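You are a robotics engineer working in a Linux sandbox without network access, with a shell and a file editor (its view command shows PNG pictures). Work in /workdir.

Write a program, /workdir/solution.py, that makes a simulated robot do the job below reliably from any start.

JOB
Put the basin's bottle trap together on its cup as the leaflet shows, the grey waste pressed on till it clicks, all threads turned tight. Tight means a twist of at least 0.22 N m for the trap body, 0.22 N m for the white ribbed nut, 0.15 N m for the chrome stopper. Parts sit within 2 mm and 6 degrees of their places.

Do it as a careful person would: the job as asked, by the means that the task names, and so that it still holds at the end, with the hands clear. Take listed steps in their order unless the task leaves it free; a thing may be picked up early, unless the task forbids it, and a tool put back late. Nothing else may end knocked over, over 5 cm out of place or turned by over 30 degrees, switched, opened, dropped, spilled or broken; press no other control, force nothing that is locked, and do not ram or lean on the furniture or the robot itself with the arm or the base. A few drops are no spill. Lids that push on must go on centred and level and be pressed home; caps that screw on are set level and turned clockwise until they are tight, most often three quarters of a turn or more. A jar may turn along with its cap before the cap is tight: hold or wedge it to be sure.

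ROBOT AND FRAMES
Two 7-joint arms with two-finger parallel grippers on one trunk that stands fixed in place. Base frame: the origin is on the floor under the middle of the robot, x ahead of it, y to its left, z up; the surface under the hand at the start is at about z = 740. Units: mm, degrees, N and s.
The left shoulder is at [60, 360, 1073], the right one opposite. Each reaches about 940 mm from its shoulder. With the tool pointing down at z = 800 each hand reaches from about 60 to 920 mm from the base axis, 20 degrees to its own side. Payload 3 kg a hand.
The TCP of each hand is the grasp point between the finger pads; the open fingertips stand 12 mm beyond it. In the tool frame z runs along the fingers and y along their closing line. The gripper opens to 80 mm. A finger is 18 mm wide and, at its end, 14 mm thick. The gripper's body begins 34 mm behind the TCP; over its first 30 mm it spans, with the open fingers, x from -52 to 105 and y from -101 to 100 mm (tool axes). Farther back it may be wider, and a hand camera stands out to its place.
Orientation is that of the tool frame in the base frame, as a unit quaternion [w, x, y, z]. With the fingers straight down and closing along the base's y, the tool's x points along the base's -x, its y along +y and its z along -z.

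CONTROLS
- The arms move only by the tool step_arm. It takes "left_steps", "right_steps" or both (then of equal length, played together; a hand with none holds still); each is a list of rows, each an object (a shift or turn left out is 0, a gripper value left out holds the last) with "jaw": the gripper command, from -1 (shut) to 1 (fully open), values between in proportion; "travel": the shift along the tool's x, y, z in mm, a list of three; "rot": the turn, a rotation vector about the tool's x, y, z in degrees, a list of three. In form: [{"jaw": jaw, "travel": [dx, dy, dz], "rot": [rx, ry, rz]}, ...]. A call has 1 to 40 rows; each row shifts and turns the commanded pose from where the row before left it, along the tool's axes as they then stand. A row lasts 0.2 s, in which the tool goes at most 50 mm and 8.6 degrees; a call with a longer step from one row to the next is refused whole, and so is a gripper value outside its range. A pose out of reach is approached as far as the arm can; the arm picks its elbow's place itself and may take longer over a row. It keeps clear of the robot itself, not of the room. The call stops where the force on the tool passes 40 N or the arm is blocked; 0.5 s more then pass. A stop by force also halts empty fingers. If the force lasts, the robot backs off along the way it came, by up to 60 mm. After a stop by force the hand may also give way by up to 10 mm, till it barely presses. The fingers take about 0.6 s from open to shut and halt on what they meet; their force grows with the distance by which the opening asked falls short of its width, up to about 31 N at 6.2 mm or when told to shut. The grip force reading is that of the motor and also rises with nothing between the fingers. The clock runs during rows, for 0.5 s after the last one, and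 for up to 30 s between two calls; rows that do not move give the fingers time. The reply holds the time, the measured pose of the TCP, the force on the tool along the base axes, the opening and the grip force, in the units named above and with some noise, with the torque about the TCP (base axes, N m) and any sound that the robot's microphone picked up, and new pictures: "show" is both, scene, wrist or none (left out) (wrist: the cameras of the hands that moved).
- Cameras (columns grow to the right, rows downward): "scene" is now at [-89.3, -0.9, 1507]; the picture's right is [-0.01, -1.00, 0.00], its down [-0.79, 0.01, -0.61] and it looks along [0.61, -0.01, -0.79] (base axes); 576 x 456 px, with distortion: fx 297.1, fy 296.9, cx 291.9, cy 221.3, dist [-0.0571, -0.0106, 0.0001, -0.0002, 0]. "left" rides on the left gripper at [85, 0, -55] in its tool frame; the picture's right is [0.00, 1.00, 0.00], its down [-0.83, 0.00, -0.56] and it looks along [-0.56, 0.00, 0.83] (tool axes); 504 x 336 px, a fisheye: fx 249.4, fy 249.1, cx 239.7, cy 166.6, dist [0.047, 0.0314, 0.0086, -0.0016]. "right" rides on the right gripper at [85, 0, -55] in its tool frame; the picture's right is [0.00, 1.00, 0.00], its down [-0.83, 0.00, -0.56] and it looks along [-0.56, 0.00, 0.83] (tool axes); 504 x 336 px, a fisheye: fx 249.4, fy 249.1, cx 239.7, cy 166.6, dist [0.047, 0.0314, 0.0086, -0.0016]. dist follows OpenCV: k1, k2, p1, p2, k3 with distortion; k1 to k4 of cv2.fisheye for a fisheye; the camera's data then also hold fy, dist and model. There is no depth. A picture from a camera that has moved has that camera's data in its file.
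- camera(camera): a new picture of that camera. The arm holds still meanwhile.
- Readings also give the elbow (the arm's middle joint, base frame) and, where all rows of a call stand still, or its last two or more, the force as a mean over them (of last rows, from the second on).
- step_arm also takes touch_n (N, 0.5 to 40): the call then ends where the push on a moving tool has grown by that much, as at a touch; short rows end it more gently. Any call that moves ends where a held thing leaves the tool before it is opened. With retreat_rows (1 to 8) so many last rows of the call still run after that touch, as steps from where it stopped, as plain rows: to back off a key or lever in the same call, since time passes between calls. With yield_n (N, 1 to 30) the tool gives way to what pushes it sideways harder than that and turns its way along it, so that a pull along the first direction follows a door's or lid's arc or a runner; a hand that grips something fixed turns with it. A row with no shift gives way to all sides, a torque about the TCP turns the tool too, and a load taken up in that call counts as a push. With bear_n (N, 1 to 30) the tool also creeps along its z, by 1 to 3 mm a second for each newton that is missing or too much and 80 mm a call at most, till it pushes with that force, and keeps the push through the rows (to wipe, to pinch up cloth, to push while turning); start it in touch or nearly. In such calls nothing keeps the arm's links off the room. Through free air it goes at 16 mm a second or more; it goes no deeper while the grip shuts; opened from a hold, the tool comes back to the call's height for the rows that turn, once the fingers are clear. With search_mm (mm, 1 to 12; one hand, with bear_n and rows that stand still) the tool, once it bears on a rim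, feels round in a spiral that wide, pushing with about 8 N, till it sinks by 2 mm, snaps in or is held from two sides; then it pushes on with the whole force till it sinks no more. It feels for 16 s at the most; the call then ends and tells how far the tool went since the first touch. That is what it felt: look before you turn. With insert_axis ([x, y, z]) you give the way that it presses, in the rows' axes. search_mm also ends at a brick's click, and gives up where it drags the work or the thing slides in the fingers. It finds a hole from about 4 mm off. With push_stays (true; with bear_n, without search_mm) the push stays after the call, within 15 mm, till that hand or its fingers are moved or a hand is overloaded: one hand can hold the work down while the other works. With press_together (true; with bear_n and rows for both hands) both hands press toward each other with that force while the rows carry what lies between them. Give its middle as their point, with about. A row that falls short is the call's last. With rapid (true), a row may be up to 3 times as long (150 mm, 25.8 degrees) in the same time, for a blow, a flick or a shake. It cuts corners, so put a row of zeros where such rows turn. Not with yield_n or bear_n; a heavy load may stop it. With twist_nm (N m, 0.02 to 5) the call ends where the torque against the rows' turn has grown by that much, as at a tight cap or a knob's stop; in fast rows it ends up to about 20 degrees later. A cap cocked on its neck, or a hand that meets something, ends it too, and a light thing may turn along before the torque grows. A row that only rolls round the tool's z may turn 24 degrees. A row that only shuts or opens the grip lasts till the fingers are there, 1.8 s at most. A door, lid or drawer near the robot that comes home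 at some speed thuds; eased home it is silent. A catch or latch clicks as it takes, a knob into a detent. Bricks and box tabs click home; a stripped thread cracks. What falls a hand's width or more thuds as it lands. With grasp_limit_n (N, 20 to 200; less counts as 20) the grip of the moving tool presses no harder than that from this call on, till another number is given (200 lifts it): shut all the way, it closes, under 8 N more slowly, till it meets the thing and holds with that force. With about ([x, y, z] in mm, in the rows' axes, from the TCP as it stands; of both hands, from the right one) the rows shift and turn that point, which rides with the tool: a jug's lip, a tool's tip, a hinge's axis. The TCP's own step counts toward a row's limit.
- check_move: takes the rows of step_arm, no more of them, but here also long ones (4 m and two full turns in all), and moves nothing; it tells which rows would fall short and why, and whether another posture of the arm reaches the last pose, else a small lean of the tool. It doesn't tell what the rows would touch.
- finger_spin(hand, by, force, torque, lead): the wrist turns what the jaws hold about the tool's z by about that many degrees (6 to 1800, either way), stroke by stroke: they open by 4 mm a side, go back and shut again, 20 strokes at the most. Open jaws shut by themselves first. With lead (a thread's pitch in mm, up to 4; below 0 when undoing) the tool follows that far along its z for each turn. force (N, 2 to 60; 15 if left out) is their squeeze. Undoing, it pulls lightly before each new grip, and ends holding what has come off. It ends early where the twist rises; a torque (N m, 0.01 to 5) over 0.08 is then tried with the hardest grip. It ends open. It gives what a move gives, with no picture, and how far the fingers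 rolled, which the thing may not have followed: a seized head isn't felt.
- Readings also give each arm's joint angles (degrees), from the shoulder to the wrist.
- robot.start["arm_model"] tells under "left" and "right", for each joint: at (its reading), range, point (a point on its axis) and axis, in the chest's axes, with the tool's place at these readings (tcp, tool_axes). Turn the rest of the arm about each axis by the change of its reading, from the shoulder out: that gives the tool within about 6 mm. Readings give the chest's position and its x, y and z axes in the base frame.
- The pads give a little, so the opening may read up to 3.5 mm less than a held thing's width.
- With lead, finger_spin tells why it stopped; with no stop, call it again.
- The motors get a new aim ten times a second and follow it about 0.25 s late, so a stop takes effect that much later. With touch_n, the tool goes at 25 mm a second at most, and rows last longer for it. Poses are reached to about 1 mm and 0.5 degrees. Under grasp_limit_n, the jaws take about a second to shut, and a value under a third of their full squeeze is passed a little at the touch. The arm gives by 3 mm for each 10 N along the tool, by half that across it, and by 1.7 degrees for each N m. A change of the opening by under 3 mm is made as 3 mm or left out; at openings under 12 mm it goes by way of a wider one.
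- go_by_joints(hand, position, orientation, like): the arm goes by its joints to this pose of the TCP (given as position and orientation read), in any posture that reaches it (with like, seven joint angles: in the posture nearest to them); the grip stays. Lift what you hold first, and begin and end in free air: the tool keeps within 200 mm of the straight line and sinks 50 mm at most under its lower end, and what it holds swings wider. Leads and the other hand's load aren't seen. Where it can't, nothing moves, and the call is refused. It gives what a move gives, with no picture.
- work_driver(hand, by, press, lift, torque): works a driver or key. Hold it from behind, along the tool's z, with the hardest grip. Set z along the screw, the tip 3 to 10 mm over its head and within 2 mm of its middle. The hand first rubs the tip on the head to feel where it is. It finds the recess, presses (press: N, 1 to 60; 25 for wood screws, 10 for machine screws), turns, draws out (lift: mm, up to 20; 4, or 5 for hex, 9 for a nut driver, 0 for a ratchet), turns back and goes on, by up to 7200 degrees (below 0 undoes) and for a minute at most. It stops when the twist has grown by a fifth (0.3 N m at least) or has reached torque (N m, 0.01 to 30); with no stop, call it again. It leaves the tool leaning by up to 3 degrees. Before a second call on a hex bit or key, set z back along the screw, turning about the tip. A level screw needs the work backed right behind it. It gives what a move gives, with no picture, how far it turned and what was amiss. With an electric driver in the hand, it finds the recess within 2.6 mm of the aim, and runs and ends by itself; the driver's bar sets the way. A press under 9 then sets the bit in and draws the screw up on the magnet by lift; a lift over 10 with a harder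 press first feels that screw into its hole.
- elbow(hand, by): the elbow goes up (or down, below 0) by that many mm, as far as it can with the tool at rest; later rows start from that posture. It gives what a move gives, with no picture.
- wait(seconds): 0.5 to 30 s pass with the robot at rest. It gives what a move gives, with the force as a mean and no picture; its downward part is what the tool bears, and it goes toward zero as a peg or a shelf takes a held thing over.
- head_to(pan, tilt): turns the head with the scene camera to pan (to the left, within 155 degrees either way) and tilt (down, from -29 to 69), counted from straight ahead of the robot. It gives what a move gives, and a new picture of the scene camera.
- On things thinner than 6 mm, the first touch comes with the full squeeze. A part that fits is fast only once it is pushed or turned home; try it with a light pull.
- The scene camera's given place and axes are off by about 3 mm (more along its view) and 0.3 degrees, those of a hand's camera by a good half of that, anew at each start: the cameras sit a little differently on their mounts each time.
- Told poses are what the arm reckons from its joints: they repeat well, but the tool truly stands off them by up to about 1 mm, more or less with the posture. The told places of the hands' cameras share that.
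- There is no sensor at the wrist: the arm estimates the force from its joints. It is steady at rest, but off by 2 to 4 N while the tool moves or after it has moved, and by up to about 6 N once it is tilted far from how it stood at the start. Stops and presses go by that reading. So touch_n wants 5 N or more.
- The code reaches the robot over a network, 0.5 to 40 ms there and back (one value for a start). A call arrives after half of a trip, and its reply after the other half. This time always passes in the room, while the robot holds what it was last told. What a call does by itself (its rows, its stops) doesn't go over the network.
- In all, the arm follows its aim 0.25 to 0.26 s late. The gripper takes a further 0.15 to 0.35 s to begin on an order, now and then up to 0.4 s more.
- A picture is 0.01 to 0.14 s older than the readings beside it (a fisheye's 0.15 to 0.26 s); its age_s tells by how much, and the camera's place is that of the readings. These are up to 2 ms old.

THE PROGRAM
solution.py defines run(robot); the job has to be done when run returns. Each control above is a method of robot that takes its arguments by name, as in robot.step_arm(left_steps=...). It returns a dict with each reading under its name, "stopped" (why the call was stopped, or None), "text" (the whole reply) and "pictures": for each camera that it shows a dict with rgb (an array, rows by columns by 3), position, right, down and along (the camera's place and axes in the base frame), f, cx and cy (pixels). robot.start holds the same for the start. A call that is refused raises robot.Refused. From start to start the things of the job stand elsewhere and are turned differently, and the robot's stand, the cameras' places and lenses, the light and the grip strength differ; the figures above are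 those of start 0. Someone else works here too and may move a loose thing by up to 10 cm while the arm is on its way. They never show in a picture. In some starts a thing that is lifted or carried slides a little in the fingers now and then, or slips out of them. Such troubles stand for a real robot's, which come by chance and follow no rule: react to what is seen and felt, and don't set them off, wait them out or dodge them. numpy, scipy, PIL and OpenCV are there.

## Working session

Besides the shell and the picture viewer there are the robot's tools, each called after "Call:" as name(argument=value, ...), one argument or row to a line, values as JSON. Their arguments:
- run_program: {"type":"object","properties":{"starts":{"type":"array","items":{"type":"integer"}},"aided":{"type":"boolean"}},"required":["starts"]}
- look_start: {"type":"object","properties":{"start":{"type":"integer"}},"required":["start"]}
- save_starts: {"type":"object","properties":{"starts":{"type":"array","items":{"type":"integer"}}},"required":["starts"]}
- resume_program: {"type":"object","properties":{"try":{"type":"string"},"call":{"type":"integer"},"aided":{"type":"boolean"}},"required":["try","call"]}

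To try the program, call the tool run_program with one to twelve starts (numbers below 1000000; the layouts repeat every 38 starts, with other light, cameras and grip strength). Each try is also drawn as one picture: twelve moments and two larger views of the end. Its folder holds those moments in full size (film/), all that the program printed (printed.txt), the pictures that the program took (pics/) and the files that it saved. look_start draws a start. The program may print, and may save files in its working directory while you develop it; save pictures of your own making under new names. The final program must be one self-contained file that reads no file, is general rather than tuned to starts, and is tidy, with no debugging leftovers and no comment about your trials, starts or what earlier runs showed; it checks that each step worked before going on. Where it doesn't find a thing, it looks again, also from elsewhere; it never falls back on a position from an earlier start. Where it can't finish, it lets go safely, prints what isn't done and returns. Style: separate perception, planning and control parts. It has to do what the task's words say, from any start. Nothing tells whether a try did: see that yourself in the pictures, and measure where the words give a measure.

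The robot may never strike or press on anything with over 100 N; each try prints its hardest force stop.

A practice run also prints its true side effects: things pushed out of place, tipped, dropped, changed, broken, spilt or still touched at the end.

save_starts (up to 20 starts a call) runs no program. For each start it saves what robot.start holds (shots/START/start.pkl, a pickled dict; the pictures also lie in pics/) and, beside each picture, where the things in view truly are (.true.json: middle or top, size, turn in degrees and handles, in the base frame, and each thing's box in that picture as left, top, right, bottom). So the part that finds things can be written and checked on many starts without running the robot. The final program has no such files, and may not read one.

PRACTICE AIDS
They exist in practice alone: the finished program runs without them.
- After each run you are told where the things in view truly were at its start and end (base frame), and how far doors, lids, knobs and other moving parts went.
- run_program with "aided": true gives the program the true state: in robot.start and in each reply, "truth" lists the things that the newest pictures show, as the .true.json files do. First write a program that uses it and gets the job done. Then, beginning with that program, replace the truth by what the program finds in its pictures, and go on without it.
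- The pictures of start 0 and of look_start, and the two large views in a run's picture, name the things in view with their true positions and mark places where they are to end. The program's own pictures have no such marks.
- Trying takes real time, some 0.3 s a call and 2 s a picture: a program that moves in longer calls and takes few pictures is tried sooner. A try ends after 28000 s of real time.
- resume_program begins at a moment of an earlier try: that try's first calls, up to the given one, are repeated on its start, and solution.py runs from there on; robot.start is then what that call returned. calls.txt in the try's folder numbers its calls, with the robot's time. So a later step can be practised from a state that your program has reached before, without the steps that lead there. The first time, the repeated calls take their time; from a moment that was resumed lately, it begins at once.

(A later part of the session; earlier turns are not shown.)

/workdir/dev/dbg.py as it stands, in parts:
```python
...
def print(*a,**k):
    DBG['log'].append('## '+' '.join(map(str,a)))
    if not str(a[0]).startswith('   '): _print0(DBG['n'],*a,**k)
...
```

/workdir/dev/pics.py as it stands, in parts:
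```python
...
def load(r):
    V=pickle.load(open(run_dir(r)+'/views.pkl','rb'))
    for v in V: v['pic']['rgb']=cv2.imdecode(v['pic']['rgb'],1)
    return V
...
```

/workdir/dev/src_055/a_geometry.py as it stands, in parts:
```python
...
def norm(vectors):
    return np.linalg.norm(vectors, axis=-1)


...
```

```bash
cd /workdir && cat dev/pics.py; python - <<'P'
import sys; sys.path.insert(0,'dev')
import pics, numpy as np
for d in pics.load('54'):
    if 129<=d['n']<260:
        c=d['tool']@d['mount']; v=np.array([668,5,785])-c[:3,3]; 
        if np.linalg.norm(v)<330 and v@c[:3,2]/np.linalg.norm(v)>0.85: print(d['n'],round(np.linalg.norm(v)),c[:3,3].round(),end=' | ')
P
```

```text
import sys,pickle,cv2,numpy as np,glob; sys.path.insert(0,'/workdir/dev')
from data import sheet,label
def run_dir(r): return sorted(glob.glob(f'/workdir/runs/{r}' if '_' in r else f'/workdir/runs/*_start{r}'))[-1]
def load(r):
    V=pickle.load(open(run_dir(r)+'/views.pkl','rb'))
    for v in V: v['pic']['rgb']=cv2.imdecode(v['pic']['rgb'],1)
    return V
if __name__=='__main__':
    ims=[]
    for a in sys.argv[1:]:
        r,ns=a.split(':'); V=load(r)
        for n in ns.split(','):
            z=n.endswith('z'); v=min(V,key=lambda v:abs(v['n']-int(n.rstrip('z')))); im=(255*(v['pic']['rgb']/255)**0.7).astype(np.uint8)
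            if z: im=cv2.resize(im[150:318,126:378],(504,336),interpolation=cv2.INTER_CUBIC)
            ims.append(label(im,f"{r} {v['n']} {v['part']} {v['tag'][-30:]}"))
    sheet(ims,min(3,len(ims)) if len(ims)!=4 else 2)
133 288 [ 741.  -82. 1049.] | 135 291 [ 561. -114. 1028.] | 152 245 [ 690.  -15. 1028.] | 154 301 [ 823.    9. 1043.] | 183 161 [612.  97. 905.] | 185 168 [754.  43. 924.] | 197 245 [ 691.  -15. 1028.] | 199 301 [ 824.    8. 1043.] | 228 161 [612.  97. 905.] | 230 167 [754.  42. 924.] | 242 245 [ 690.  -15. 1028.] | 244 302 [ 824.    8. 1043.] | 
```

```bash
cd /workdir && python dev/pics.py 54:100,102,183,185
```

```text
(no output)
```

View /workdir/v.png

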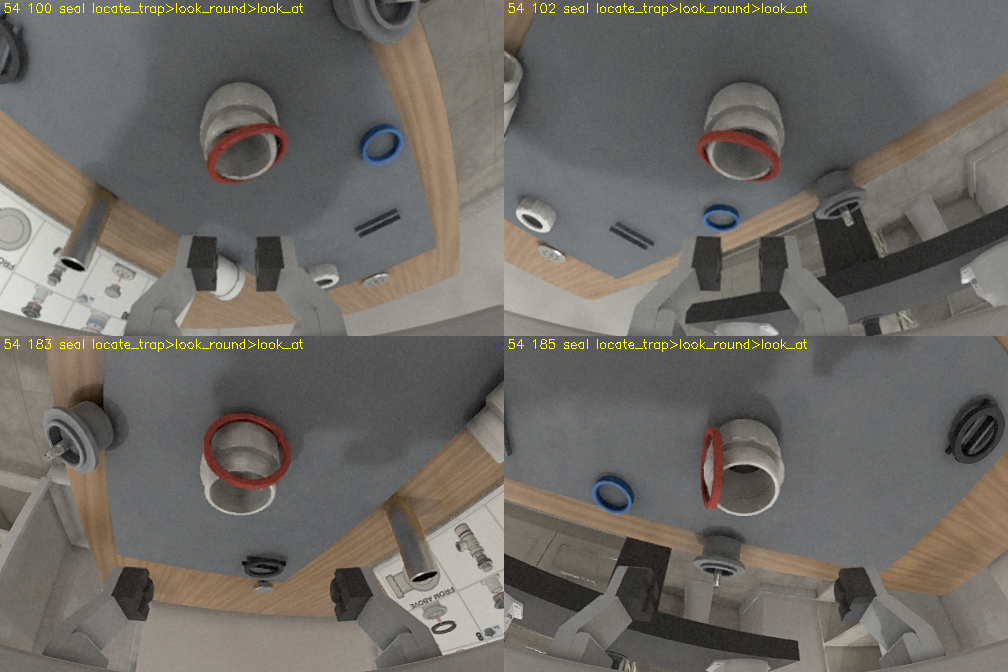

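```bash
cd /workdir && wc -l src/*.py && cat src/e_job.py
```

```text
   415 src/a_geometry.py
   251 src/b_perception.py
   249 src/b_search.py
    98 src/b_tracking.py
   237 src/c_planning.py
   332 src/c_plans.py
   294 src/d_control.py
   544 src/e_job.py
  2420 total


# ======================================================================
# The job
# ======================================================================

ATTEMPTS = 12
FINGERTIP = 12.0          # beyond the TCP
HOVER = 18.0              # how high over the trap a part is held before it is put on


class Lookout:
    """Keeps the world up to date by looking."""

    def __init__(self, rig):
        self.rig, self.world = rig, rig.world
        self.false_leads = []     # places where a missing part seemed to be from afar, but was not

    def read_room(self):
        world = self.world
        views = [View(self.rig.robot.start['pictures']['scene'])]
        world.board = find_board(views)
        world.wall = find_wall(views, world.board)
        for hand in self.rig.hands:
            hand.park()
        views = [self.rig.look_ahead()]
        world.board = find_board(views)
        world.wall, world.leaflet = find_wall(views, world.board), find_leaflet(views, world.board)
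        views = self.overviews(world.board @ shift(35), (95, 270))
        world.board = find_board(views, world.board)
        self.search(views, list(PARTS), world.board @ shift(40), (224, 450))
        world.rails = [Thing(RAILS, shift(*world.things[name].middle[:2], BOARD_Z))
                       for name in ON_RAILS if name in world.things]

    def overviews(self, frame, half):
        """Pictures from above of an area of the table."""
        grid = plan_grid(frame, half, 185).swapaxes(0, 1)
        grid[1::2] = grid[1::2, ::-1].copy()
        ahead, views = heading_of(self.world.board[:3, 0]), []
        for target in grid.reshape(-1, 3):
            try:
                views.append(self.rig.look_at(target, 300, elevations=(78, 68), headings=(ahead, ahead + 180)))
            except Refusal:
                continue
        return views

    def search(self, views, names, frame, half):
        found = find_parts(views, self.world, names, frame, half, self.false_leads[-3:]) if views else {}
        self.world.things.update({name: thing for name, (_, thing) in found.items()})

    def close_views(self, target, distance, elevations):
        """Pictures of a place from two sides; none if the hands can't get there."""
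        try:
            return self.rig.look_round(target, distance, elevations)
        except Refusal:
            return []

    def study(self, name):
        """Looks closely at where a part is thought to be. Gives the views; none if it is not about there."""
        middle, elevations = self.world.things[name].middle, (75, 60, 48)
        views = (self.close_views(middle, 150 + SHAPES[name].reach, elevations)
                 or self.close_views(middle, 240, (*elevations, 38)))
        score, thing = study_part(views, self.world, name, middle)
        if SEEN < score < SURE:
            with contextlib.suppress(Refusal):
                views += [self.rig.look_at(thing.middle, norm(views[0].eye - middle), elevations=elevations, unlike=views)]
            score, thing = study_part(views, self.world, name, thing.middle)
        misgrips = sum(norm(tool[:3, 3] - middle) < 50 for tool in self.world.misgrips)
        if score < min(SEEN + 0.05 * (1 + misgrips), CLEAR):
            return []
        self.world.things[name] = with_handy_top(thing) if name == 'pipe' else thing
        return views

    def locate(self, name):
        """Finds exactly how a part lies, searching ever more widely if need be. Gives the close views of it."""
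        world = self.world
        for area in ('spot', 'near', 'table'):
            if area == 'near' and name in world.things:
                frame = placed(world.board, world.things[name].middle)
                self.search(self.close_views(frame[:3, 3], 300, (78, 65)), [name], frame, (140, 140))
            elif area == 'table':
                frame, loose = world.board @ shift(60), list(PARTS)[list(PARTS).index(name):]
                self.search(self.overviews(frame, (185, 462)), loose, frame, (290, 580))
            if name in world.things and (views := self.study(name)):
                self.false_leads.clear()
                return views
        if name in world.things:
            self.false_leads.append(world.things.pop(name).middle)
        raise Trouble(f'the {PARTS[name].title} is nowhere to be seen')

    def locate_trap(self, name):
        """Finds where the trap stands and how it is turned, with that part on it or not. Gives the views of it."""
        trap, below = self.world.things['cup'], built(name, False)
        shapes = [below, below.topped(SHAPES[name], PARTS[name].lands), built(name)]
        for radius, distance in ((14, 150), (112, 250), (14, 150)):
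            height = trap.shape.height
            views = self.rig.look_round(trap.middle + height / 5 * Z, distance + height / 3, (45, 55))
            score, pose = find_trap(views, shapes, trap.pose, radius)
            if score > (CLEAR if radius < 20 else SEEN):
                trap.pose = pose
                if radius < 20:
                    return views
        raise Trouble('the trap is not standing where it can be seen')

    def inspect(self, name):
        """The pose in which a part sits on the trap, in the trap's frame; None if it is not on it."""
        part, trap = PARTS[name], self.world.things['cup']
        views = self.locate_trap(name)
        trap.shape = built(name, False)
        score, pose = (find_ring_on_trap(views, self.world.board, trap, name) if part.ring
                       else find_on_trap(views, trap, name))
        print('   inspect', name, round(score, 2), (pose[:3, 3] - part.seat * Z).round(1), tilt_of(pose).round(1))
        if score < CLEAR:
            return None
        trap.shape = trap.shape.topped(SHAPES[name], pose[2, 3] if pose[2, 3] > part.seat + 2 else part.seat)
        self.world.things.pop(name, None)
        return pose


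class Fitter:
    """Puts the trap together, part by part."""

    def __init__(self, rig):
        self.rig, self.world, self.lookout = rig, rig.world, Lookout(rig)
        self.done = []
        self.aim_off = np.zeros(3)    # along the tool's axes, learnt from where a ring has caught on the rim

    @property
    def trap(self):
        return self.world.things['cup']

    # Picking up and setting down

    def choose_grip(self, name):
        """The hand and the Plan for gripping a loose part, and the Part that tells how it is then handled."""
        def planner(hand):
            return first_in_reach(self.world, hand, plans(self.world, hand, name))

        for plans, part in ((foot_plans, by_foot(name)), (pick_plans, PARTS[name]), (pinch_plans, by_girth(name))):
            with contextlib.suppress(Refusal):
                return *self.rig.choose('grip it', planner), part
        raise Refusal(f'neither hand can grip the {part.title}')

    def pick(self, name):
        """Grips a loose part and lifts it. Gives the hand that holds it."""
        world, views = self.world, self.lookout.locate(name)
        hand, plan, part = self.choose_grip(name)
        hand.set_gap(part.opening)
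        hand.travel(plan.tool @ shift(z=-STAND_OFF), plan.joints)
        world.misgrips.append(plan.tool)      # until it has worked
        thing, view = world.things[name], hand.look()
        pose = fit(thing.shape, thing.pose, views + [view], (2, 2, 0.3, 0, 0, 0))
        if fitness(thing.shape, pose, [view]) < 0.5 * fitness(thing.shape, pose, views):
            raise Trouble(f'the {part.title} no longer lies as it did')
        grip = inverse(thing.pose) @ plan.tool
        hand.move(pose @ grip @ shift(z=-35))
        hand.feel(pose @ grip, stride=3.0)
        if norm((pose @ grip - hand.pose)[:3, 3]) > 4:
            raise Trouble(f'the fingers met something on the way to the {part.title}')
        hand.grip(part)
        world.misgrips.pop()
        x, _, z = (inverse(hand.pose) @ pose @ grip)[:3, 3]
        hand.load = Thing(world.things.pop(name).shape, shift(x, 0, z) @ inverse(grip))
        self.check_load(hand, name, hand.look(hand.rows_through(plan_lift(world, hand), 12.0)))
        return hand

    def check_load(self, hand, name, view):
        """Makes sure that the part is still held, and notes how it sits in the fingers."""
        if not hand.holding:
            raise Trouble(f'the {PARTS[name].title} slipped out of the fingers')
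        if not hand.gripped.soft:
            hand.load = find_load(view, name, hand.load)

    def set_down(self, hand, name, to_work=False):
        """Rests the held part on the board: where it can be gripped better, or where the trap is to be built."""
        world, pickers = self.world, () if to_work else self.able_hands(name)
        spots = plan_work_spots(world, self.rig.hands) if to_work else plan_spare_spots(world, hand, pickers)
        if not (plan := plan_set_down(world, hand, name, *spots, pickers)):
            raise Trouble(f'there is no room to set the {PARTS[name].title} down')
        hand.travel(moved(plan.tool, STAND_OFF * Z), plan.joints)
        hand.rise(20 - STAND_OFF, 12.0)
        hand.press(30, 9.0)
        world.things[name] = Thing(hand.load.shape, hand.pose @ hand.load.pose)
        hand.let_go()
        hand.go(hand.rows_to(hand.commanded @ shift(z=-STAND_OFF), 15.0))

    def hand_over(self, giver, name):
        """Passes a part that is held by its foot to the other hand, which takes it by its top. Gives that hand."""
        taker, part = self.rig.other(giver), PARTS[name]
        if not (plans := plan_hand_over(self.world, giver, taker, name)):
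            raise Trouble(f'there is no room to turn the {part.title} over')
        give, take = plans
        giver.travel(give.tool, give.joints)
        taker.set_gap(part.opening)
        taker.travel(take.tool @ shift(z=-STAND_OFF), take.joints)
        grip = inverse(give.tool @ giver.load.pose) @ take.tool
        self.check_load(giver, name, giver.look())
        if taker.feel(placed(take.tool, (giver.pose @ giver.load.pose @ grip)[:3, 3]), 10.0, 3.0):
            raise Trouble(f'the fingers met something on the way to the {part.title}')
        taker.grip(part)
        taker.load = Thing(giver.load.shape, inverse(grip))
        giver.let_go()
        giver.move(giver.commanded @ shift(z=-STAND_OFF), 10.0)
        giver.park()
        self.world.idle_arm = giver.bulk()
        self.check_load(taker, name, taker.look())
        return taker

    def able_hands(self, name):
        """The hands that can bring that part over the trap where it now stands."""
        hands, world, grip = self.rig.hands, self.world.but_with(name, None), shift(z=PARTS[name].grip) @ TOOL_DOWN
        return [hand for hand in hands
                if self.done and plan_over(world, hand, self.trap.shape.height + HOVER, grip, aside=AIM_ASIDE)] or hands

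    def fetch(self, name):
        """Gives a hand that holds the part straight from above, after as many new grips as that takes."""
        for _ in range(5):
            hand = self.pick(name)
            if lean_of(hand.load.pose) > 160 and not PARTS[name].ring:
                hand = self.hand_over(hand, name)
            if hand not in self.able_hands(name):
                hand.setbacks += 3
            elif hand.gripped is PARTS[name] and lean_of(hand.load.pose) < 5:
                return hand
            self.set_down(hand, name)
        raise Trouble(f'the {PARTS[name].title} cannot be gripped straight')

    # Putting parts on

    def take_aim(self, hand, name):
        """Brings the held part over the trap, after a look at both from next to there."""
        trap = self.trap
        for _ in range(2):
            plan = plan_over(self.world, hand, trap.shape.height + HOVER, inverse(hand.load.pose),
                             WOUND_UP if PARTS[name].pitch else MIDWAY, aside=AIM_ASIDE)
            if plan is None:
                raise Trouble(f'the {hand.side} hand cannot get over the trap')
            hand.travel(plan.tool @ shift(-AIM_ASIDE), plan.joints)
            view = hand.look()
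            self.check_load(hand, name, view)
            score, pose = find_top([view], trap, [Thing(hand.load.shape, view.tool @ hand.load.pose)])
            if score > CLEAR:
                trap.pose = pose
                return hand.move(plan.tool)
            self.lookout.locate_trap(name)
        raise Trouble('the top of the trap cannot be made out')

    def bring_over(self, hand, height, within=0.2):
        """Holds the part level, with its foot over the middle of the trap at that height."""
        goal = placed(levelled(hand.commanded @ hand.load.pose), self.trap.pose[:3, 3] + height * Z)
        hand.align(goal @ inverse(hand.load.pose) @ shift(*self.aim_off), within)

    def height_of_load(self, hand):
        return (hand.pose @ hand.load.pose - self.trap.pose)[2, 3]

    def lower(self, hand, name):
        """Lowers the held part onto the trap as far as it goes easily; tells whether it got past the trap's rim."""
        part = PARTS[name]
        if part.soft:
            self.bring_over(hand, part.meets + 4, within=2)
            hand.load = find_load(hand.look([{}] * 3), name, hand.load)
        self.bring_over(hand, part.meets + 2.5)
        hand.press(self.height_of_load(hand) - part.lands, 9.0)
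        height = self.height_of_load(hand)
        print('   landed', name, round(height - part.lands, 1), (hand.pose @ hand.load.pose - self.trap.pose)[:2, 3].round(1))
        if part.aside:
            slant = find_ring_slant(hand.look(), hand.load, self.trap)
            if norm(slant) > 3:
                self.aim_off -= 0.5 * slant / norm(slant)
            return norm(slant) <= 3
        if part.meets - part.lands < 4:       # too small a step to be felt
            return True
        past_rim = max(part.meets - 5, (part.meets + part.lands) / 2)
        if self.height_of_load(hand) > past_rim:
            self.check_load(hand, name, hand.look())
        return self.height_of_load(hand) <= past_rim

    def put_on(self, hand, name):
        """Leaves the held part on the trap, started in its thread or its fit."""
        part, self.rig.sounds = PARTS[name], ''
        for _ in range(1 if part.ring else 3):
            self.take_aim(hand, name)
            if self.lower(hand, name):
                break
            hand.rise(self.trap.shape.height + HOVER - self.height_of_load(hand), 4.0)
        else:
            raise Trouble(f'the {part.title} caught on the rim')
        if part.pitch:
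            self.stroke(hand, part, min(STROKE, hand.reserve - RUN_OUT), 2.5)
        elif name in ('waste', 'gasket'):
            hand.press(part.lands - part.seat + 3, 18.0)
            print('   pushed', name, round(self.height_of_load(hand) - part.seat, 1))
        self.trap.shape = self.trap.shape.topped(SHAPES[name], self.height_of_load(hand))
        hand.let_go()
        hand.rise(STAND_OFF)

    def come_over(self, height, gap, **wishes):
        """Gives an empty hand that stands centred over the trap, with its fingertips at that height."""
        hand, plan = self.rig.choose('get over the trap', lambda hand: plan_over(
            self.world, hand, height + FINGERTIP + 15, TOOL_DOWN, **wishes))
        hand.set_gap(gap)
        hand.travel(plan.tool, plan.joints)
        hand.align(moved(plan.tool, -15 * Z), within=0.5)
        return hand

    def press_down(self, name, pose, heading):
        """Presses a part down with the fingertips, on the two sides that lie along that heading.

        A ring that still stands over the rim is only pressed flush with it, which keeps it from tipping.
        """
        part = PARTS[name]
        gap, face = part.press
        top = carry(pose, SHAPES[name].hull)[:, 2].max()
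        if part.ring and top > part.meets + 1.5:
            gap -= 10
        above = max(self.trap.shape.height, top) + 3
        hand = self.come_over(above, gap, headings=(heading - 90, heading + 90))
        start = hand.commanded
        hand.press(above - part.seat - face, 32.0)
        print('   press', name, gap, round(hand.pose[2, 3] - BOARD_Z - FINGERTIP - face - part.seat, 1))
        hand.move(moved(start, 10 * Z))

    def take_off(self, name, pose):
        """Pinches a ring that hangs askew on the trap by its two level sides, and lays it on the board."""
        ring, heading = Thing(SHAPES[name], self.trap.pose @ pose), heading_of(pose[:3, 2])
        hand = self.come_over(self.trap.shape.height + 15, 70, headings=(heading, heading + 180))
        hand.feel(placed(hand.commanded, ring.middle + (FINGERTIP - 2.5) * Z))
        hand.grip(by_girth(name))
        hand.load = Thing(ring.shape, inverse(hand.pose) @ ring.pose)
        self.trap.shape = built(name, False)
        clear = moved(hand.commanded, STAND_OFF * Z)
        hand.play(hand.rows_to(clear, 3.0))       # this may stop where the ring comes free and goes limp
        hand.move(clear, 4.0)
        self.set_down(hand, name)

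    def seat(self, name, pose):
        """Presses a part until it is seen to be home, or on its thread. Gives its pose there."""
        part = PARTS[name]
        for presses in range(7):
            if pose is None:
                raise Trouble(f'the {part.title} is not on the trap')
            level, height = tilt_of(pose) < 4.5, pose[2, 3]
            silent = name == 'waste' and not any(sound in self.rig.sounds for sound in ('snap', 'click'))
            if level and (height < part.lands + 2 if part.pitch else presses > 2 * silent and height < part.seat + 1.5):
                return pose
            hanging = part.ring and carry(pose, SHAPES[name].hull)[:, 2].max() > part.meets + 4
            if hanging and (presses > 2 or tilt_of(pose) > 19):
                self.take_off(name, pose)
                break
            self.press_down(name, pose, heading_of(pose[:3, 2]) if tilt_of(pose) > 2 else 70 * presses)
            pose = self.lookout.inspect(name)
        raise Trouble(f'the {part.title} does not go home')

    # Threads

    def stroke(self, hand, part, degrees, give):
        """Turns the gripped part clockwise, leaning on it till the arm gives by so much, to keep the cup still."""
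        hand.go([{'travel': [0, 0, give + part.pitch * degrees / 360]}, *hand.roll(degrees), {'travel': [0, 0, -give]}])

    def come_round(self, name, height, reserve):
        """Gives a hand with its open fingers round a part that sits at that height on the trap."""
        part, trap = PARTS[name], self.trap
        hand = self.come_over(trap.shape.height + 4, part.opening, reserve=reserve)
        if hand.feel(moved(hand.commanded, (BOARD_Z + height + part.grip - hand.pose[2, 3]) * Z), 10.0, 3.0):
            raise Trouble(f'the fingers met something on the way to the {part.title}')
        return hand

    def leave_trap(self, hand):
        if hand.gripped:
            hand.let_go()
        self.trap.pose = placed(self.trap.pose, [*hand.pose[:2, 3], BOARD_Z])
        hand.rise(STAND_OFF)

    def screw_down(self, name, height):
        """Runs a part down its thread, stroke by stroke, with the trap standing free."""
        part = PARTS[name]
        lead = part.pitch * STROKE / 360
        hand, due = self.come_round(name, height, WOUND_UP - 90), height
        while True:
            score, pose = find_between_fingers(hand.look(), name, height)
            if score < SEEN:
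                raise Trouble(f'the {part.title} is not between the fingers')
            height = pose[2, 3] - BOARD_Z
            print('   stroke', (pose - hand.pose)[:2, 3].round(1), round(height - part.seat, 1), round(due - part.seat, 1), round(score, 2))
            if due < part.seat - (1.2 if height < part.seat + 1.2 else 8):
                break
            upright = levelled(hand.commanded @ TOOL_DOWN) @ TOOL_DOWN
            hand.go(hand.rows_to(placed(upright, pose[:3, 3] + part.grip * Z), 10.0) + hand.roll(-90))
            hand.grip(part)
            behind = height - max(due, part.seat)
            self.stroke(hand, part, STROKE, np.clip(3 * behind, 2.5, 8))
            hand.let_go()
            hand.go(hand.roll(90 - STROKE))
            due, height = due - lead, max(height - lead, part.seat)
        self.leave_trap(hand)

    def tighten(self, name):
        """Turns a part tight with one hand while the other holds the trap from the side."""
        part = PARTS[name]
        for attempt in range(5):
            pose = self.seat(name, self.lookout.inspect(name))
            hand = self.come_round(name, pose[2, 3], MIDWAY)
            holder = self.rig.other(hand)
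            if hold := plan_hold(self.world, hand, holder, name):
                break
            hand.grip(part)
            if attempt == 1:
                hand.move(moved(hand.commanded, plan_slide(self.world, self.rig.hands)), 8.0)
            self.stroke(hand, part, 80, 0)
            self.leave_trap(hand)
        else:
            raise Trouble('there is no room to hold the trap')
        roll, lift, plan = hold
        print('   hold', round(roll), lift, round(plan.cost, 1), (plan.tool[:3, 3] - self.trap.pose[:3, 3]).round(), plan.tool[:3, 2].round(2))
        hand.go(hand.roll(roll))
        hand.grip(part)
        stand_off = plan.tool @ shift(z=-HOLDER_STAND_OFF)
        holder.travel(stand_off, plan.joints)
        hand.rise(lift, 10.0)
        holder.move(plan.tool @ shift(z=-50))
        if holder.feel(plan.tool, 10.0, 4.0):
            raise Trouble('the holding hand met something on its way')
        holder.set_gap(0)
        self.twist(hand, holder, part)
        holder.set_gap(80)
        holder.move(stand_off)
        if lift:
            hand.rise(8 - lift, 10.0)
            hand.press(12, 8.0)
        self.leave_trap(hand)
        holder.park()

    def twist(self, hand, holder, part):
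        """Turns the gripped part in small steps until the hands feel well over the twist that it must have."""
        def felt():
            return np.array([hand.reading('ft_torque')[2], -holder.reading('ft_torque')[2]])

        for _ in range(10):
            hand.go([{}] * 3)
            idle, twists = felt(), [0.0]
            for _ in range(TIGHTENING_TURN // 3):
                hand.go(hand.roll(3, stride=1) + [{}] * 3)
                twists.append(np.mean(felt() - idle))
                print('   twist', (felt() - idle).round(2))
                if min(twists[-2:]) > 2.1 * part.tight:
                    return
            if np.median(twists) > 1.6 * part.tight:      # the pads slide on it: it turns no more
                return
            hand.let_go()
            hand.go(hand.roll(-TIGHTENING_TURN))
            hand.grip(part)
        raise Trouble(f'the {part.title} does not get tight')

    # The whole

    def may_be_on_trap(self, name):
        thing = self.world.things.get(name)
        return thing is None or norm((thing.middle - self.trap.middle)[:2]) < 65

    def fit_part(self, name):
        """Takes a part to its place, from wherever it is."""
        if name == 'cup':
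            self.set_down(self.fetch(name), name, to_work=True)
            self.trap.pose = shift(*self.trap.pose[:2, 3], BOARD_Z)
            self.lookout.locate_trap(name)
            return
        if not self.may_be_on_trap(name) or (pose := self.lookout.inspect(name)) is None:
            self.put_on(self.fetch(name), name)
            pose = self.lookout.inspect(name)
        pose = self.seat(name, pose)
        if PARTS[name].pitch:
            self.screw_down(name, pose[2, 3])
            self.tighten(name)
            if self.seat(name, self.lookout.inspect(name))[2, 3] > PARTS[name].seat + 1.5:
                raise Trouble(f'the {PARTS[name].title} is tight before it is home')

    def free_hand(self, hand, name):
        """After a mishap: leaves a hand empty and clear, with what it held resting on the trap or the board."""
        pose = hand.pose @ (hand.load.pose if hand.load else np.eye(4))
        offset = (pose - self.trap.pose)[:3, 3] if self.done else np.full(3, np.inf)
        at_trap = norm(offset[:2]) < 12 and offset[2] < PARTS[name].meets - 5
        sideways = lean_of(hand.pose) > 65
        if hand.load and hand.holding and not at_trap:
            hand.rise(min(max(1040 - hand.pose[2, 3], 0), STAND_OFF), 6.0)
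            return self.set_down(hand, name)
        if hand.load and not at_trap:
            self.world.things[name] = Thing(hand.load.shape, shift(*pose[:2, 3], BOARD_Z))
        elif hand.holding and lean_of(hand.pose) < 10:
            hand.press(150, 12.0)
        if hand.gripped:
            hand.let_go()
        elif sideways:
            hand.set_gap(80)
        if hand.pose[2, 3] < 1020:
            hand.feel(hand.commanded @ shift(z=-HOLDER_STAND_OFF if sideways else -STAND_OFF), 15.0, 5.0)

    def free_hands(self, name):
        for hand in sorted(self.rig.hands, key=lambda hand: (bool(hand.load), -lean_of(hand.pose))):
            if hand.load or not hand.parked:
                self.free_hand(hand, name)

    def finish_part(self, name):
        """Fits a part, trying anew after each mishap."""
        self.aim_off, self.world.misgrips = np.zeros(3), []
        for attempt in range(ATTEMPTS):
            for hand in self.rig.hands:
                hand.setbacks = hand.setbacks + (not hand.parked) if attempt else 0
            try:
                if attempt:
                    self.free_hands(name)
                return self.fit_part(name)
            except Trouble as trouble:
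                print(f'While fitting the {PARTS[name].title}: {trouble}.')
        self.free_hands(name)
        raise Trouble(f'the {PARTS[name].title} could not be fitted')

    def work(self):
        self.lookout.read_room()
        for name in PARTS:
            self.finish_part(name)
            self.done.append(name)

    def withdraw(self):
        """Takes the hands clear of the work; what one of them still holds is first lowered until it rests."""
        for hand in self.rig.hands:
            try:
                if hand.holding:
                    hand.press(hand.pose[2, 3] - TABLE_Z, 25.0)
                if hand.gripped:
                    hand.let_go()
                hand.park()
            except Trouble as trouble:
                print(f'While withdrawing: {trouble}.')


def run(robot):
    fitter = Fitter(Rig(robot))
    try:
        fitter.work()
        print('The trap is put together.')
    except Trouble as trouble:
        missing = ', '.join(part.title for name, part in PARTS.items() if name not in fitter.done)
        print(f'Stopped, because {trouble}. Not fitted: {missing}.')
    fitter.withdraw()
```

```bash
cd /workdir && cat src/a_geometry.py
```

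```text
"""Puts a basin's bottle trap together on its cup with a two-armed robot.

The file has five parts: geometry and shapes, perception, planning, control, and
the job itself. Units are mm, degrees, N and N m. A pose is a 4x4 matrix (or a
stack of them), in the base frame unless it says otherwise.
"""
import contextlib
import copy
import functools
import itertools
from dataclasses import dataclass, replace

import cv2
import numpy as np
from scipy.spatial.transform import Rotation

# ======================================================================
# Geometry and shapes
# ======================================================================

X, Y, Z = np.eye(3)


class Trouble(Exception):
    """A step did not go as it should."""


def shift(x=0.0, y=0.0, z=0.0):
    pose = np.eye(4)
    pose[:3, 3] = x, y, z
    return pose


def turn(axis, degrees):
    pose = np.eye(4)
    pose[:3, :3] = cv2.Rodrigues(np.radians(degrees) * np.asarray(axis, float))[0]
    return pose


def moved(pose, offset):
    """The pose shifted along the base axes."""
    change = np.zeros(np.shape(offset)[:-1] + (4, 4))
    change[..., :3, 3] = offset
    return pose + change


def placed(pose, position):
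    """The pose with its origin put there."""
    return moved(pose, position - pose[:3, 3])


def spun(pose, axis, degrees, about):
    """The pose turned about a line through the point `about`."""
    return moved(turn(axis, degrees) @ moved(pose, -about), about)


def carry(pose, points):
    """Points of a frame, in the frame that `pose` is given in."""
    return points @ np.swapaxes(pose[..., :3, :3], -1, -2) + pose[..., None, :3, 3]


def inverse(pose):
    return np.linalg.inv(pose)


def norm(vectors):
    return np.linalg.norm(vectors, axis=-1)


def altitude(points):
    return points[..., 2]


def tilt_of(pose):
    """Angle between the pose's z and the vertical."""
    return np.degrees(np.arccos(np.clip(pose[..., 2, 2], -1, 1)))


def heading_of(vector):
    return np.degrees(np.arctan2(vector[1], vector[0]))


def axis_angle(first, second):
    """Angle between the z axes of two poses."""
    return tilt_of(inverse(first) @ second)


def levelled(pose):
    """The pose with its z turned upright by the shortest way."""
    side = np.cross(pose[:3, 2], Z)
    return spun(pose, side / (norm(side) + 1e-12), tilt_of(pose), pose[:3, 3])


def steps(count):
    """Evenly spread angles round a circle."""
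    return np.arange(count) * 360.0 / count


def circle(radius, z, count):
    angles = np.radians(steps(count))
    return np.c_[radius * np.cos(angles), radius * np.sin(angles), np.full(count, z)]


TOOL_DOWN = turn(Y, 180)


@dataclass
class Piece:
    """A solid of revolution about the z of `frame`.

    tubes: (inner radius, outer radius, bottom, top) of the stuff it is made of.
    rims: (radius, height) of the circles that show as edges in a picture.
    """
    frame: np.ndarray
    tubes: list
    rims: list


class Shape:
    """A rigid thing made of pieces; its origin is the middle of its foot."""

    def __init__(self, *pieces):
        self.pieces = pieces
        self.hull = np.vstack([
            carry(piece.frame, circle(outer, z, 16))
            for piece in pieces for _, outer, bottom, top in piece.tubes
            for z in np.linspace(bottom, top, 2 + int((top - bottom) / 25))])
        rims = [carry(piece.frame, circle(radius, z, 6 + int(radius * 1.2)))
                for piece in pieces for radius, z in piece.rims] or [np.zeros((0, 3))]
        self.rim_points = np.vstack(rims)
        self.rim_ways = np.vstack([(np.roll(rim, -1, 0) - np.roll(rim, 1, 0)) / 2 for rim in rims])
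        self.skin = np.vstack([
            carry(piece.frame, circle(radius, z, 12))
            for piece in pieces for inner, outer, bottom, top in piece.tubes
            for radius, z in [((inner + outer) / 2, bottom), ((inner + outer) / 2, top)]
            + [(outer, z) for z in np.arange(bottom + 6, top - 4, 16)]])
        self.height = self.hull[:, 2].max()
        self.middle = np.array([0, 0, self.height / 2])
        self.reach = norm(self.hull - self.middle).max()

    def topped(self, other, height):
        """This shape with another one sitting at that height."""
        return Shape(*self.pieces, *(Piece(shift(z=height) @ p.frame, p.tubes, p.rims)
                                     for p in other.pieces))

    def crown(self, depth=30):
        """The round top of this shape, down to that depth."""
        pieces = []
        for piece in self.pieces:
            cut = self.height - depth - piece.frame[2, 3]
            tubes = [(inner, outer, max(bottom, cut), top) for inner, outer, bottom, top in piece.tubes if top > cut]
            if tubes and tilt_of(piece.frame) < 1:
                pieces.append(Piece(piece.frame, tubes, [rim for rim in piece.rims if rim[1] > cut]))
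        return Shape(*pieces)

    def distance(self, points):
        """How far points (in the shape's frame) are from the stuff; 0 inside."""
        nearest = np.full(points.shape[:-1], np.inf)
        for piece in self.pieces:
            local = (points - piece.frame[:3, 3]) @ piece.frame[:3, :3]
            radius, z = np.hypot(local[..., 0], local[..., 1]), local[..., 2]
            for inner, outer, bottom, top in piece.tubes:
                across = np.maximum(np.maximum(inner - radius, radius - outer), 0)
                along = np.maximum(np.maximum(bottom - z, z - top), 0)
                nearest = np.minimum(nearest, np.hypot(across, along))
        return nearest

    def outline(self, eye):
        """Points on the edges that show from the eye, and the stretch of edge each stands for."""
        points, ways = [self.rim_points], [self.rim_ways]
        for piece in self.pieces:
            x, y, _ = (eye - piece.frame[:3, 3]) @ piece.frame[:3, :3]
            for _, outer, bottom, top in piece.tubes:
                count = int((top - bottom) / 4.5)
                if count > 1 and np.hypot(x, y) > outer + 1:
                    angles = np.arctan2(y, x) + np.repeat([-1, 1], count) * np.arccos(outer / np.hypot(x, y))
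                    heights = bottom + (top - bottom) * np.tile(np.arange(count) + 0.5, 2) / count
                    points.append(carry(piece.frame, np.c_[outer * np.cos(angles), outer * np.sin(angles), heights]))
                    ways.append(np.tile(piece.frame[:3, 2] * (top - bottom) / count, (2 * count, 1)))
        points, ways = np.vstack(points), np.vstack(ways)
        shown = ~self.hides(points, eye)
        return points[shown], ways[shown]

    def hides(self, points, eye, skin=0.25):
        """Which of the points the shape hides from the eye (both in its frame)."""
        hidden = np.zeros(len(points), bool)
        for piece in self.pieces:
            start = (points - piece.frame[:3, 3]) @ piece.frame[:3, :3]
            way = (eye - points) @ piece.frame[:3, :3] + 1e-9
            inner, outer, bottom, top = np.array(piece.tubes, float).T[:, :, None]
            enter = (bottom + skin - start[:, 2]) / way[:, 2]
            leave = (top - skin - start[:, 2]) / way[:, 2]
            first = np.maximum(np.minimum(enter, leave), 1.6 / norm(way))     # edges are rounded off
            last = np.minimum(np.maximum(enter, leave), 1)
            a = way[:, 0] ** 2 + way[:, 1] ** 2
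            b = start[:, 0] * way[:, 0] + start[:, 1] * way[:, 1]
            c = start[:, 0] ** 2 + start[:, 1] ** 2
            closest = np.minimum(np.maximum(-b / a, first), last)
            near, at_first, at_last = ((a * t + 2 * b) * t + c for t in (closest, first, last))
            walled = (np.maximum(at_first, at_last) > (inner + skin) ** 2) | (inner == 0)
            hidden |= ((first < last) & (near < (outer - skin) ** 2) & walled).any(0)
        return hidden


def round_shape(tubes, rims):
    return Shape(Piece(np.eye(4), tubes, rims))


SHAPES = {
    'cup': round_shape([(0, 27.1, 0, 3), (19.3, 27.1, 3, 36), (19.3, 22.4, 36, 52)],
                       [(27, 2.1), (26.9, 36.7), (22.45, 51.5), (19.35, 52.4)]),
    'seal': round_shape([(23, 27.4, 0, 5)], [(23.45, 0.7), (23.05, 4.3), (27.35, 0.5), (27.5, 4.9)]),
    'body': Shape(
        Piece(np.eye(4), [(23.4, 28.2, 0, 14.2), (0, 25.6, 14.2, 58.6), (0, 22, 58.6, 62.5), (16.2, 20.6, 62.5, 84)],
              [(28.3, 1.4), (24.4, 0), (27.95, 14.2), (25.6, 58.6), (21.5, 62.5), (20.5, 83.7), (16.2, 83.4)]),
        Piece(shift(z=36.5) @ turn(Y, 90), [(0, 17.4, 20, 44), (0, 21.2, 44, 57.5)],
              [(21, 44.3), (20.5, 57.5), (15.6, 57.5)])),
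    'pipe': round_shape([(13.2, 15.8, 0, 92)], [(13.25, 0), (13.25, 92.3), (15.9, 0.8), (16, 91.6)]),
    'washer': round_shape([(16.4, 20.3, 0, 9)], [(16.75, 1), (16.4, 8.1), (20.25, 0.3), (20.3, 9.1)]),
    'nut': round_shape([(21, 25.6, 0, 19), (16.3, 25.6, 19, 22)],
                       [(25.6, 1.5), (21.1, 1.5), (25.55, 21.4), (16.4, 22.45)]),
    'waste': round_shape([(16.5, 20.4, 0, 25), (16.5, 28, 25, 29), (16.5, 19.7, 29, 33), (0, 16.5, 18, 22),
                          (0, 4, 22, 50)],
                         [(20.5, 0.9), (16.6, 0), (27.9, 25.3), (28.05, 29), (19.7, 32.7), (16.5, 33.2), (3.3, 50.3)]),
    'gasket': round_shape([(20.6, 28, 0, 6)], [(20.6, 1.1), (20.6, 5.5), (28.2, 0.9), (27.95, 6)]),
    'strainer': round_shape([(4.2, 14, 0, 8.8), (4.2, 28.6, 8.8, 10.6), (4.2, 27, 10.6, 12)],
                            [(14, 0), (28.8, 9.6), (27.15, 12), (4.3, 12.2)]),
    'stopper': round_shape([(0, 10, 0, 12.5), (0, 18.1, 12.5, 22), (0, 8, 22, 24)],
                           [(4.2, 0.6), (10.15, 0), (17.9, 12.4), (18.15, 20.8), (17.6, 22)]),
}

# The tilts at which each part can rest on a level surface.
REST_TILTS = {'cup': (0, 90), 'seal': (0,), 'body': (0, 93), 'pipe': (0, 90), 'washer': (0,), 'nut': (0, 90, 180),
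              'waste': (0, 73, 138), 'gasket': (0,), 'strainer': (0, 31, 180), 'stopper': (0, 56, 171)}
ON_RAILS = ('seal', 'gasket')


@dataclass
class Part:
    """How a part is handled. The first three heights are of its foot over the cup's; the others count from its foot."""
    title: str
    meets: float              # where it first meets the trap
    lands: float              # where it stops when it is put on
    seat: float               # where it sits in the end
    grip: float               # height of the TCP in a straight grip
    pivot: float              # height about which a slanted grip is turned
    width: float              # finger gap when it is held
    aside: float = 0.0        # how far off its axis a ring is gripped by its wall
    soft: bool = False        # it squashes between the fingers
    press: tuple = None       # finger gap and height of the face for pressing it down
    pitch: float = None       # of its thread
    tight: float = None       # the twist that it must have
    spare_handles: tuple = ()  # other round places by which it can be moved

    @property
    def opening(self):
        return 16.0 if self.aside else self.width + (28 if self.soft else 16)

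    @property
    def ring(self):
        return self.soft or self.aside > 0


# In the leaflet's order.
PARTS = {
    'cup': Part('trap cup', 0, 0, 0, 30, 24, 53),
    'seal': Part('red seal', 52, 50.5, 36, 13.5, 4, 5, aside=24.2, press=(47, 5)),
    'body': Part('trap body', 52, 47, 41, 77, 73, 40.7, press=(24, 84), pitch=2.0, tight=0.22,
                 spare_handles=(shift(51, 0, 36.5) @ turn(Y, 90),)),
    'pipe': Part('chrome pipe', 125, 81, 81, 82, 76, 30.8, press=(14, 92),
                 spare_handles=(shift(z=46), shift(z=16))),
    'washer': Part('blue washer', 173, 169, 125, 16, 7, 5.5, aside=17.5, press=(34.5, 9)),
    'nut': Part('white ribbed nut', 173, 122, 116, 26, 17, 50, press=(38, 22), pitch=2.0, tight=0.22),
    'waste': Part('grey waste', 173, 160, 155, 29, 27, 54.6, press=(43, 29)),
    'gasket': Part('black gasket', 188, 188, 184, 12.5, 4, 40, soft=True, press=(43, 6)),
    'strainer': Part('chrome strainer', 205, 183, 182, 16, 10, 55, press=(24, 12)),
    'stopper': Part('chrome stopper', 205, 202, 194, 22, 17, 35.2, press=(18, 22), pitch=1.25, tight=0.15),
}


def by_girth(name):
    """How a part is handled when it is pinched across its whole girth, just to be moved."""
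    part, girth = PARTS[name], 2 * max(outer for _, outer, _, _ in SHAPES[name].pieces[0].tubes)
    return replace(part, aside=0.0, soft=part.ring, width=girth - (14 if part.ring else 3))


def by_foot(name):
    """How a part that lies upside down is handled."""
    return replace(PARTS[name], width=2 * SHAPES[name].pieces[0].tubes[0][1] - 1, grip=-4.5)


def built(name, with_it=True):
    """The shape of the trap when it is built up to this part."""
    shape = SHAPES['cup']
    for other in list(PARTS)[1:list(PARTS).index(name) + with_it]:
        shape = shape.topped(SHAPES[other], PARTS[other].seat)
    return shape


TABLE_Z = 740.0
BOARD_Z = 750.0
BOARD_HALF = np.array([140.0, 330.0])
BOARD_DOUBT = 4.0             # how far its edges may be from where they are seen
RAIL_Z = 758.0
RAILS = round_shape([(0, 33, 0, RAIL_Z - BOARD_Z)], [])
LEAFLET_HALF = 210.0          # half its width; its origin is the middle of its front edge
LEAFLET_TOP = np.array([135.0, 265.0])   # how far back and how high its upper edge is
LEAFLET_DEPTH = 193.0


def finger_balls(gap):
    """Balls (x, y, z, radius) in the tool frame that cover the fingers."""
    tips = [(x, out, z, 2) for x in (-7, 0, 7) for out in (2, 7.5, 13) for z in (10, 3, -4)]
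    shanks = [(x, out, z, 6) for x in (-4.5, 4.5) for out, z in ((14, -10), (19, -18), (20, -28), (8, -30))]
    finger = np.array(tips + shanks, float) + [0, gap / 2, 0, 0]
    return np.vstack([finger, finger * [1, -1, 1, 1]])


HAND_BALLS = np.array(
    [(x, y, -48, 14) for x in (-13, 0, 13) for y in np.linspace(-87, 87, 13)]      # front of the palm
    + [(0, y, -75, 31) for y in np.linspace(-72, 72, 7)]                           # back of the palm
    + [(-38, 0, -66, 18), (-38, 0, -84, 18)]                                       # cable box
    + [(88, 0, -60, 23), (55, 0, -80, 15)]                                         # camera and its stay
    + [(0, y, -122, 28) for y in (-60, 60)] + [(0, 0, -135, 50), (0, 0, -205, 60)],  # last two links
    float)


def hand_balls(gap):
    return np.vstack([finger_balls(gap), HAND_BALLS])


@dataclass
class Thing:
    shape: Shape
    pose: np.ndarray

    @property
    def middle(self):
        return carry(self.pose, self.shape.middle[None])[0]

    def distance(self, points):
        local = (points - self.pose[:3, 3]) @ self.pose[:3, :3]
        rough = norm(local - self.shape.middle) - self.shape.reach
        near = rough < 110
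        rough[near] = self.shape.distance(local[near])
        return rough

    def hides(self, points, eye, skin=0.25):
        local = carry(inverse(self.pose), np.vstack([points, eye]))
        return self.shape.hides(local[:-1], local[-1], skin)


class World:
    """Where everything is known to be."""

    def __init__(self):
        self.board = None
        self.leaflet = None
        self.wall = None          # how far to the right of the board's middle
        self.rails = []
        self.idle_arm = None      # balls round the arm that is not at work
        self.things = {}          # by name; 'cup' is the trap as far as it is built
        self.misgrips = []        # tool poses at which a grip on the present part went wrong

    def but_with(self, name, thing):
        """The world as it would be with a thing in another place or gone, and neither arm in the way."""
        world = copy.copy(self)
        world.things = {key: value for key, value in {**self.things, name: thing}.items() if value}
        world.idle_arm = None
        return world

    def past_board(self, points):
        """How far points lie outside the board's outline, seen from above; below 0 inside."""
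        local = (points - self.board[:3, 3]) @ self.board[:3, :2]
        return (abs(local) - BOARD_HALF).max(-1)

    def floor_at(self, points):
        return np.where(self.past_board(points) < 0, BOARD_Z, TABLE_Z)

    def floor_distance(self, points):
        distance = points[..., 2] - TABLE_Z
        if self.board is not None:
            distance = np.minimum(distance, np.maximum(self.past_board(points) - BOARD_DOUBT, points[..., 2] - BOARD_Z))
        for rails in self.rails:
            distance = np.minimum(distance, rails.distance(points))
        return distance

    def leaflet_distance(self, points):
        if self.leaflet is None:
            return np.full(points.shape[:-1], np.inf)
        back, side, up = np.moveaxis((points - self.leaflet[:3, 3]) @ self.leaflet[:3, :3], -1, 0)
        face = (up * LEAFLET_TOP[0] - back * LEAFLET_TOP[1]) / norm(LEAFLET_TOP)
        return np.max([face, abs(side) - LEAFLET_HALF, up - LEAFLET_TOP[1], back - LEAFLET_DEPTH], 0) - 10

    def wall_distance(self, points):
        return (points - self.board[:3, 3]) @ self.board[:3, 1] + self.wall

    def headroom(self, points):
        """How far points are above anything that may stand under them, seen or not."""
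        tops = np.full(points.shape[:-1], SHAPES['pipe'].height)
        if trap := self.things.get('cup'):
            tops = np.maximum(tops, trap.shape.height * (norm((points - trap.middle)[..., :2]) < 110))
        return points[..., 2] - BOARD_Z - tops

    def things_distance(self, points, but=()):
        distance = np.minimum(self.leaflet_distance(points), self.wall_distance(points))
        for *middle, radius in self.idle_arm if self.idle_arm is not None else ():
            distance = np.minimum(distance, norm(points - middle) - radius)
        for name, thing in self.things.items():
            if name not in but:
                distance = np.minimum(distance, thing.distance(points))
        return distance

    def distance(self, points, but=()):
        return np.minimum(self.floor_distance(points), self.things_distance(points, but))
```

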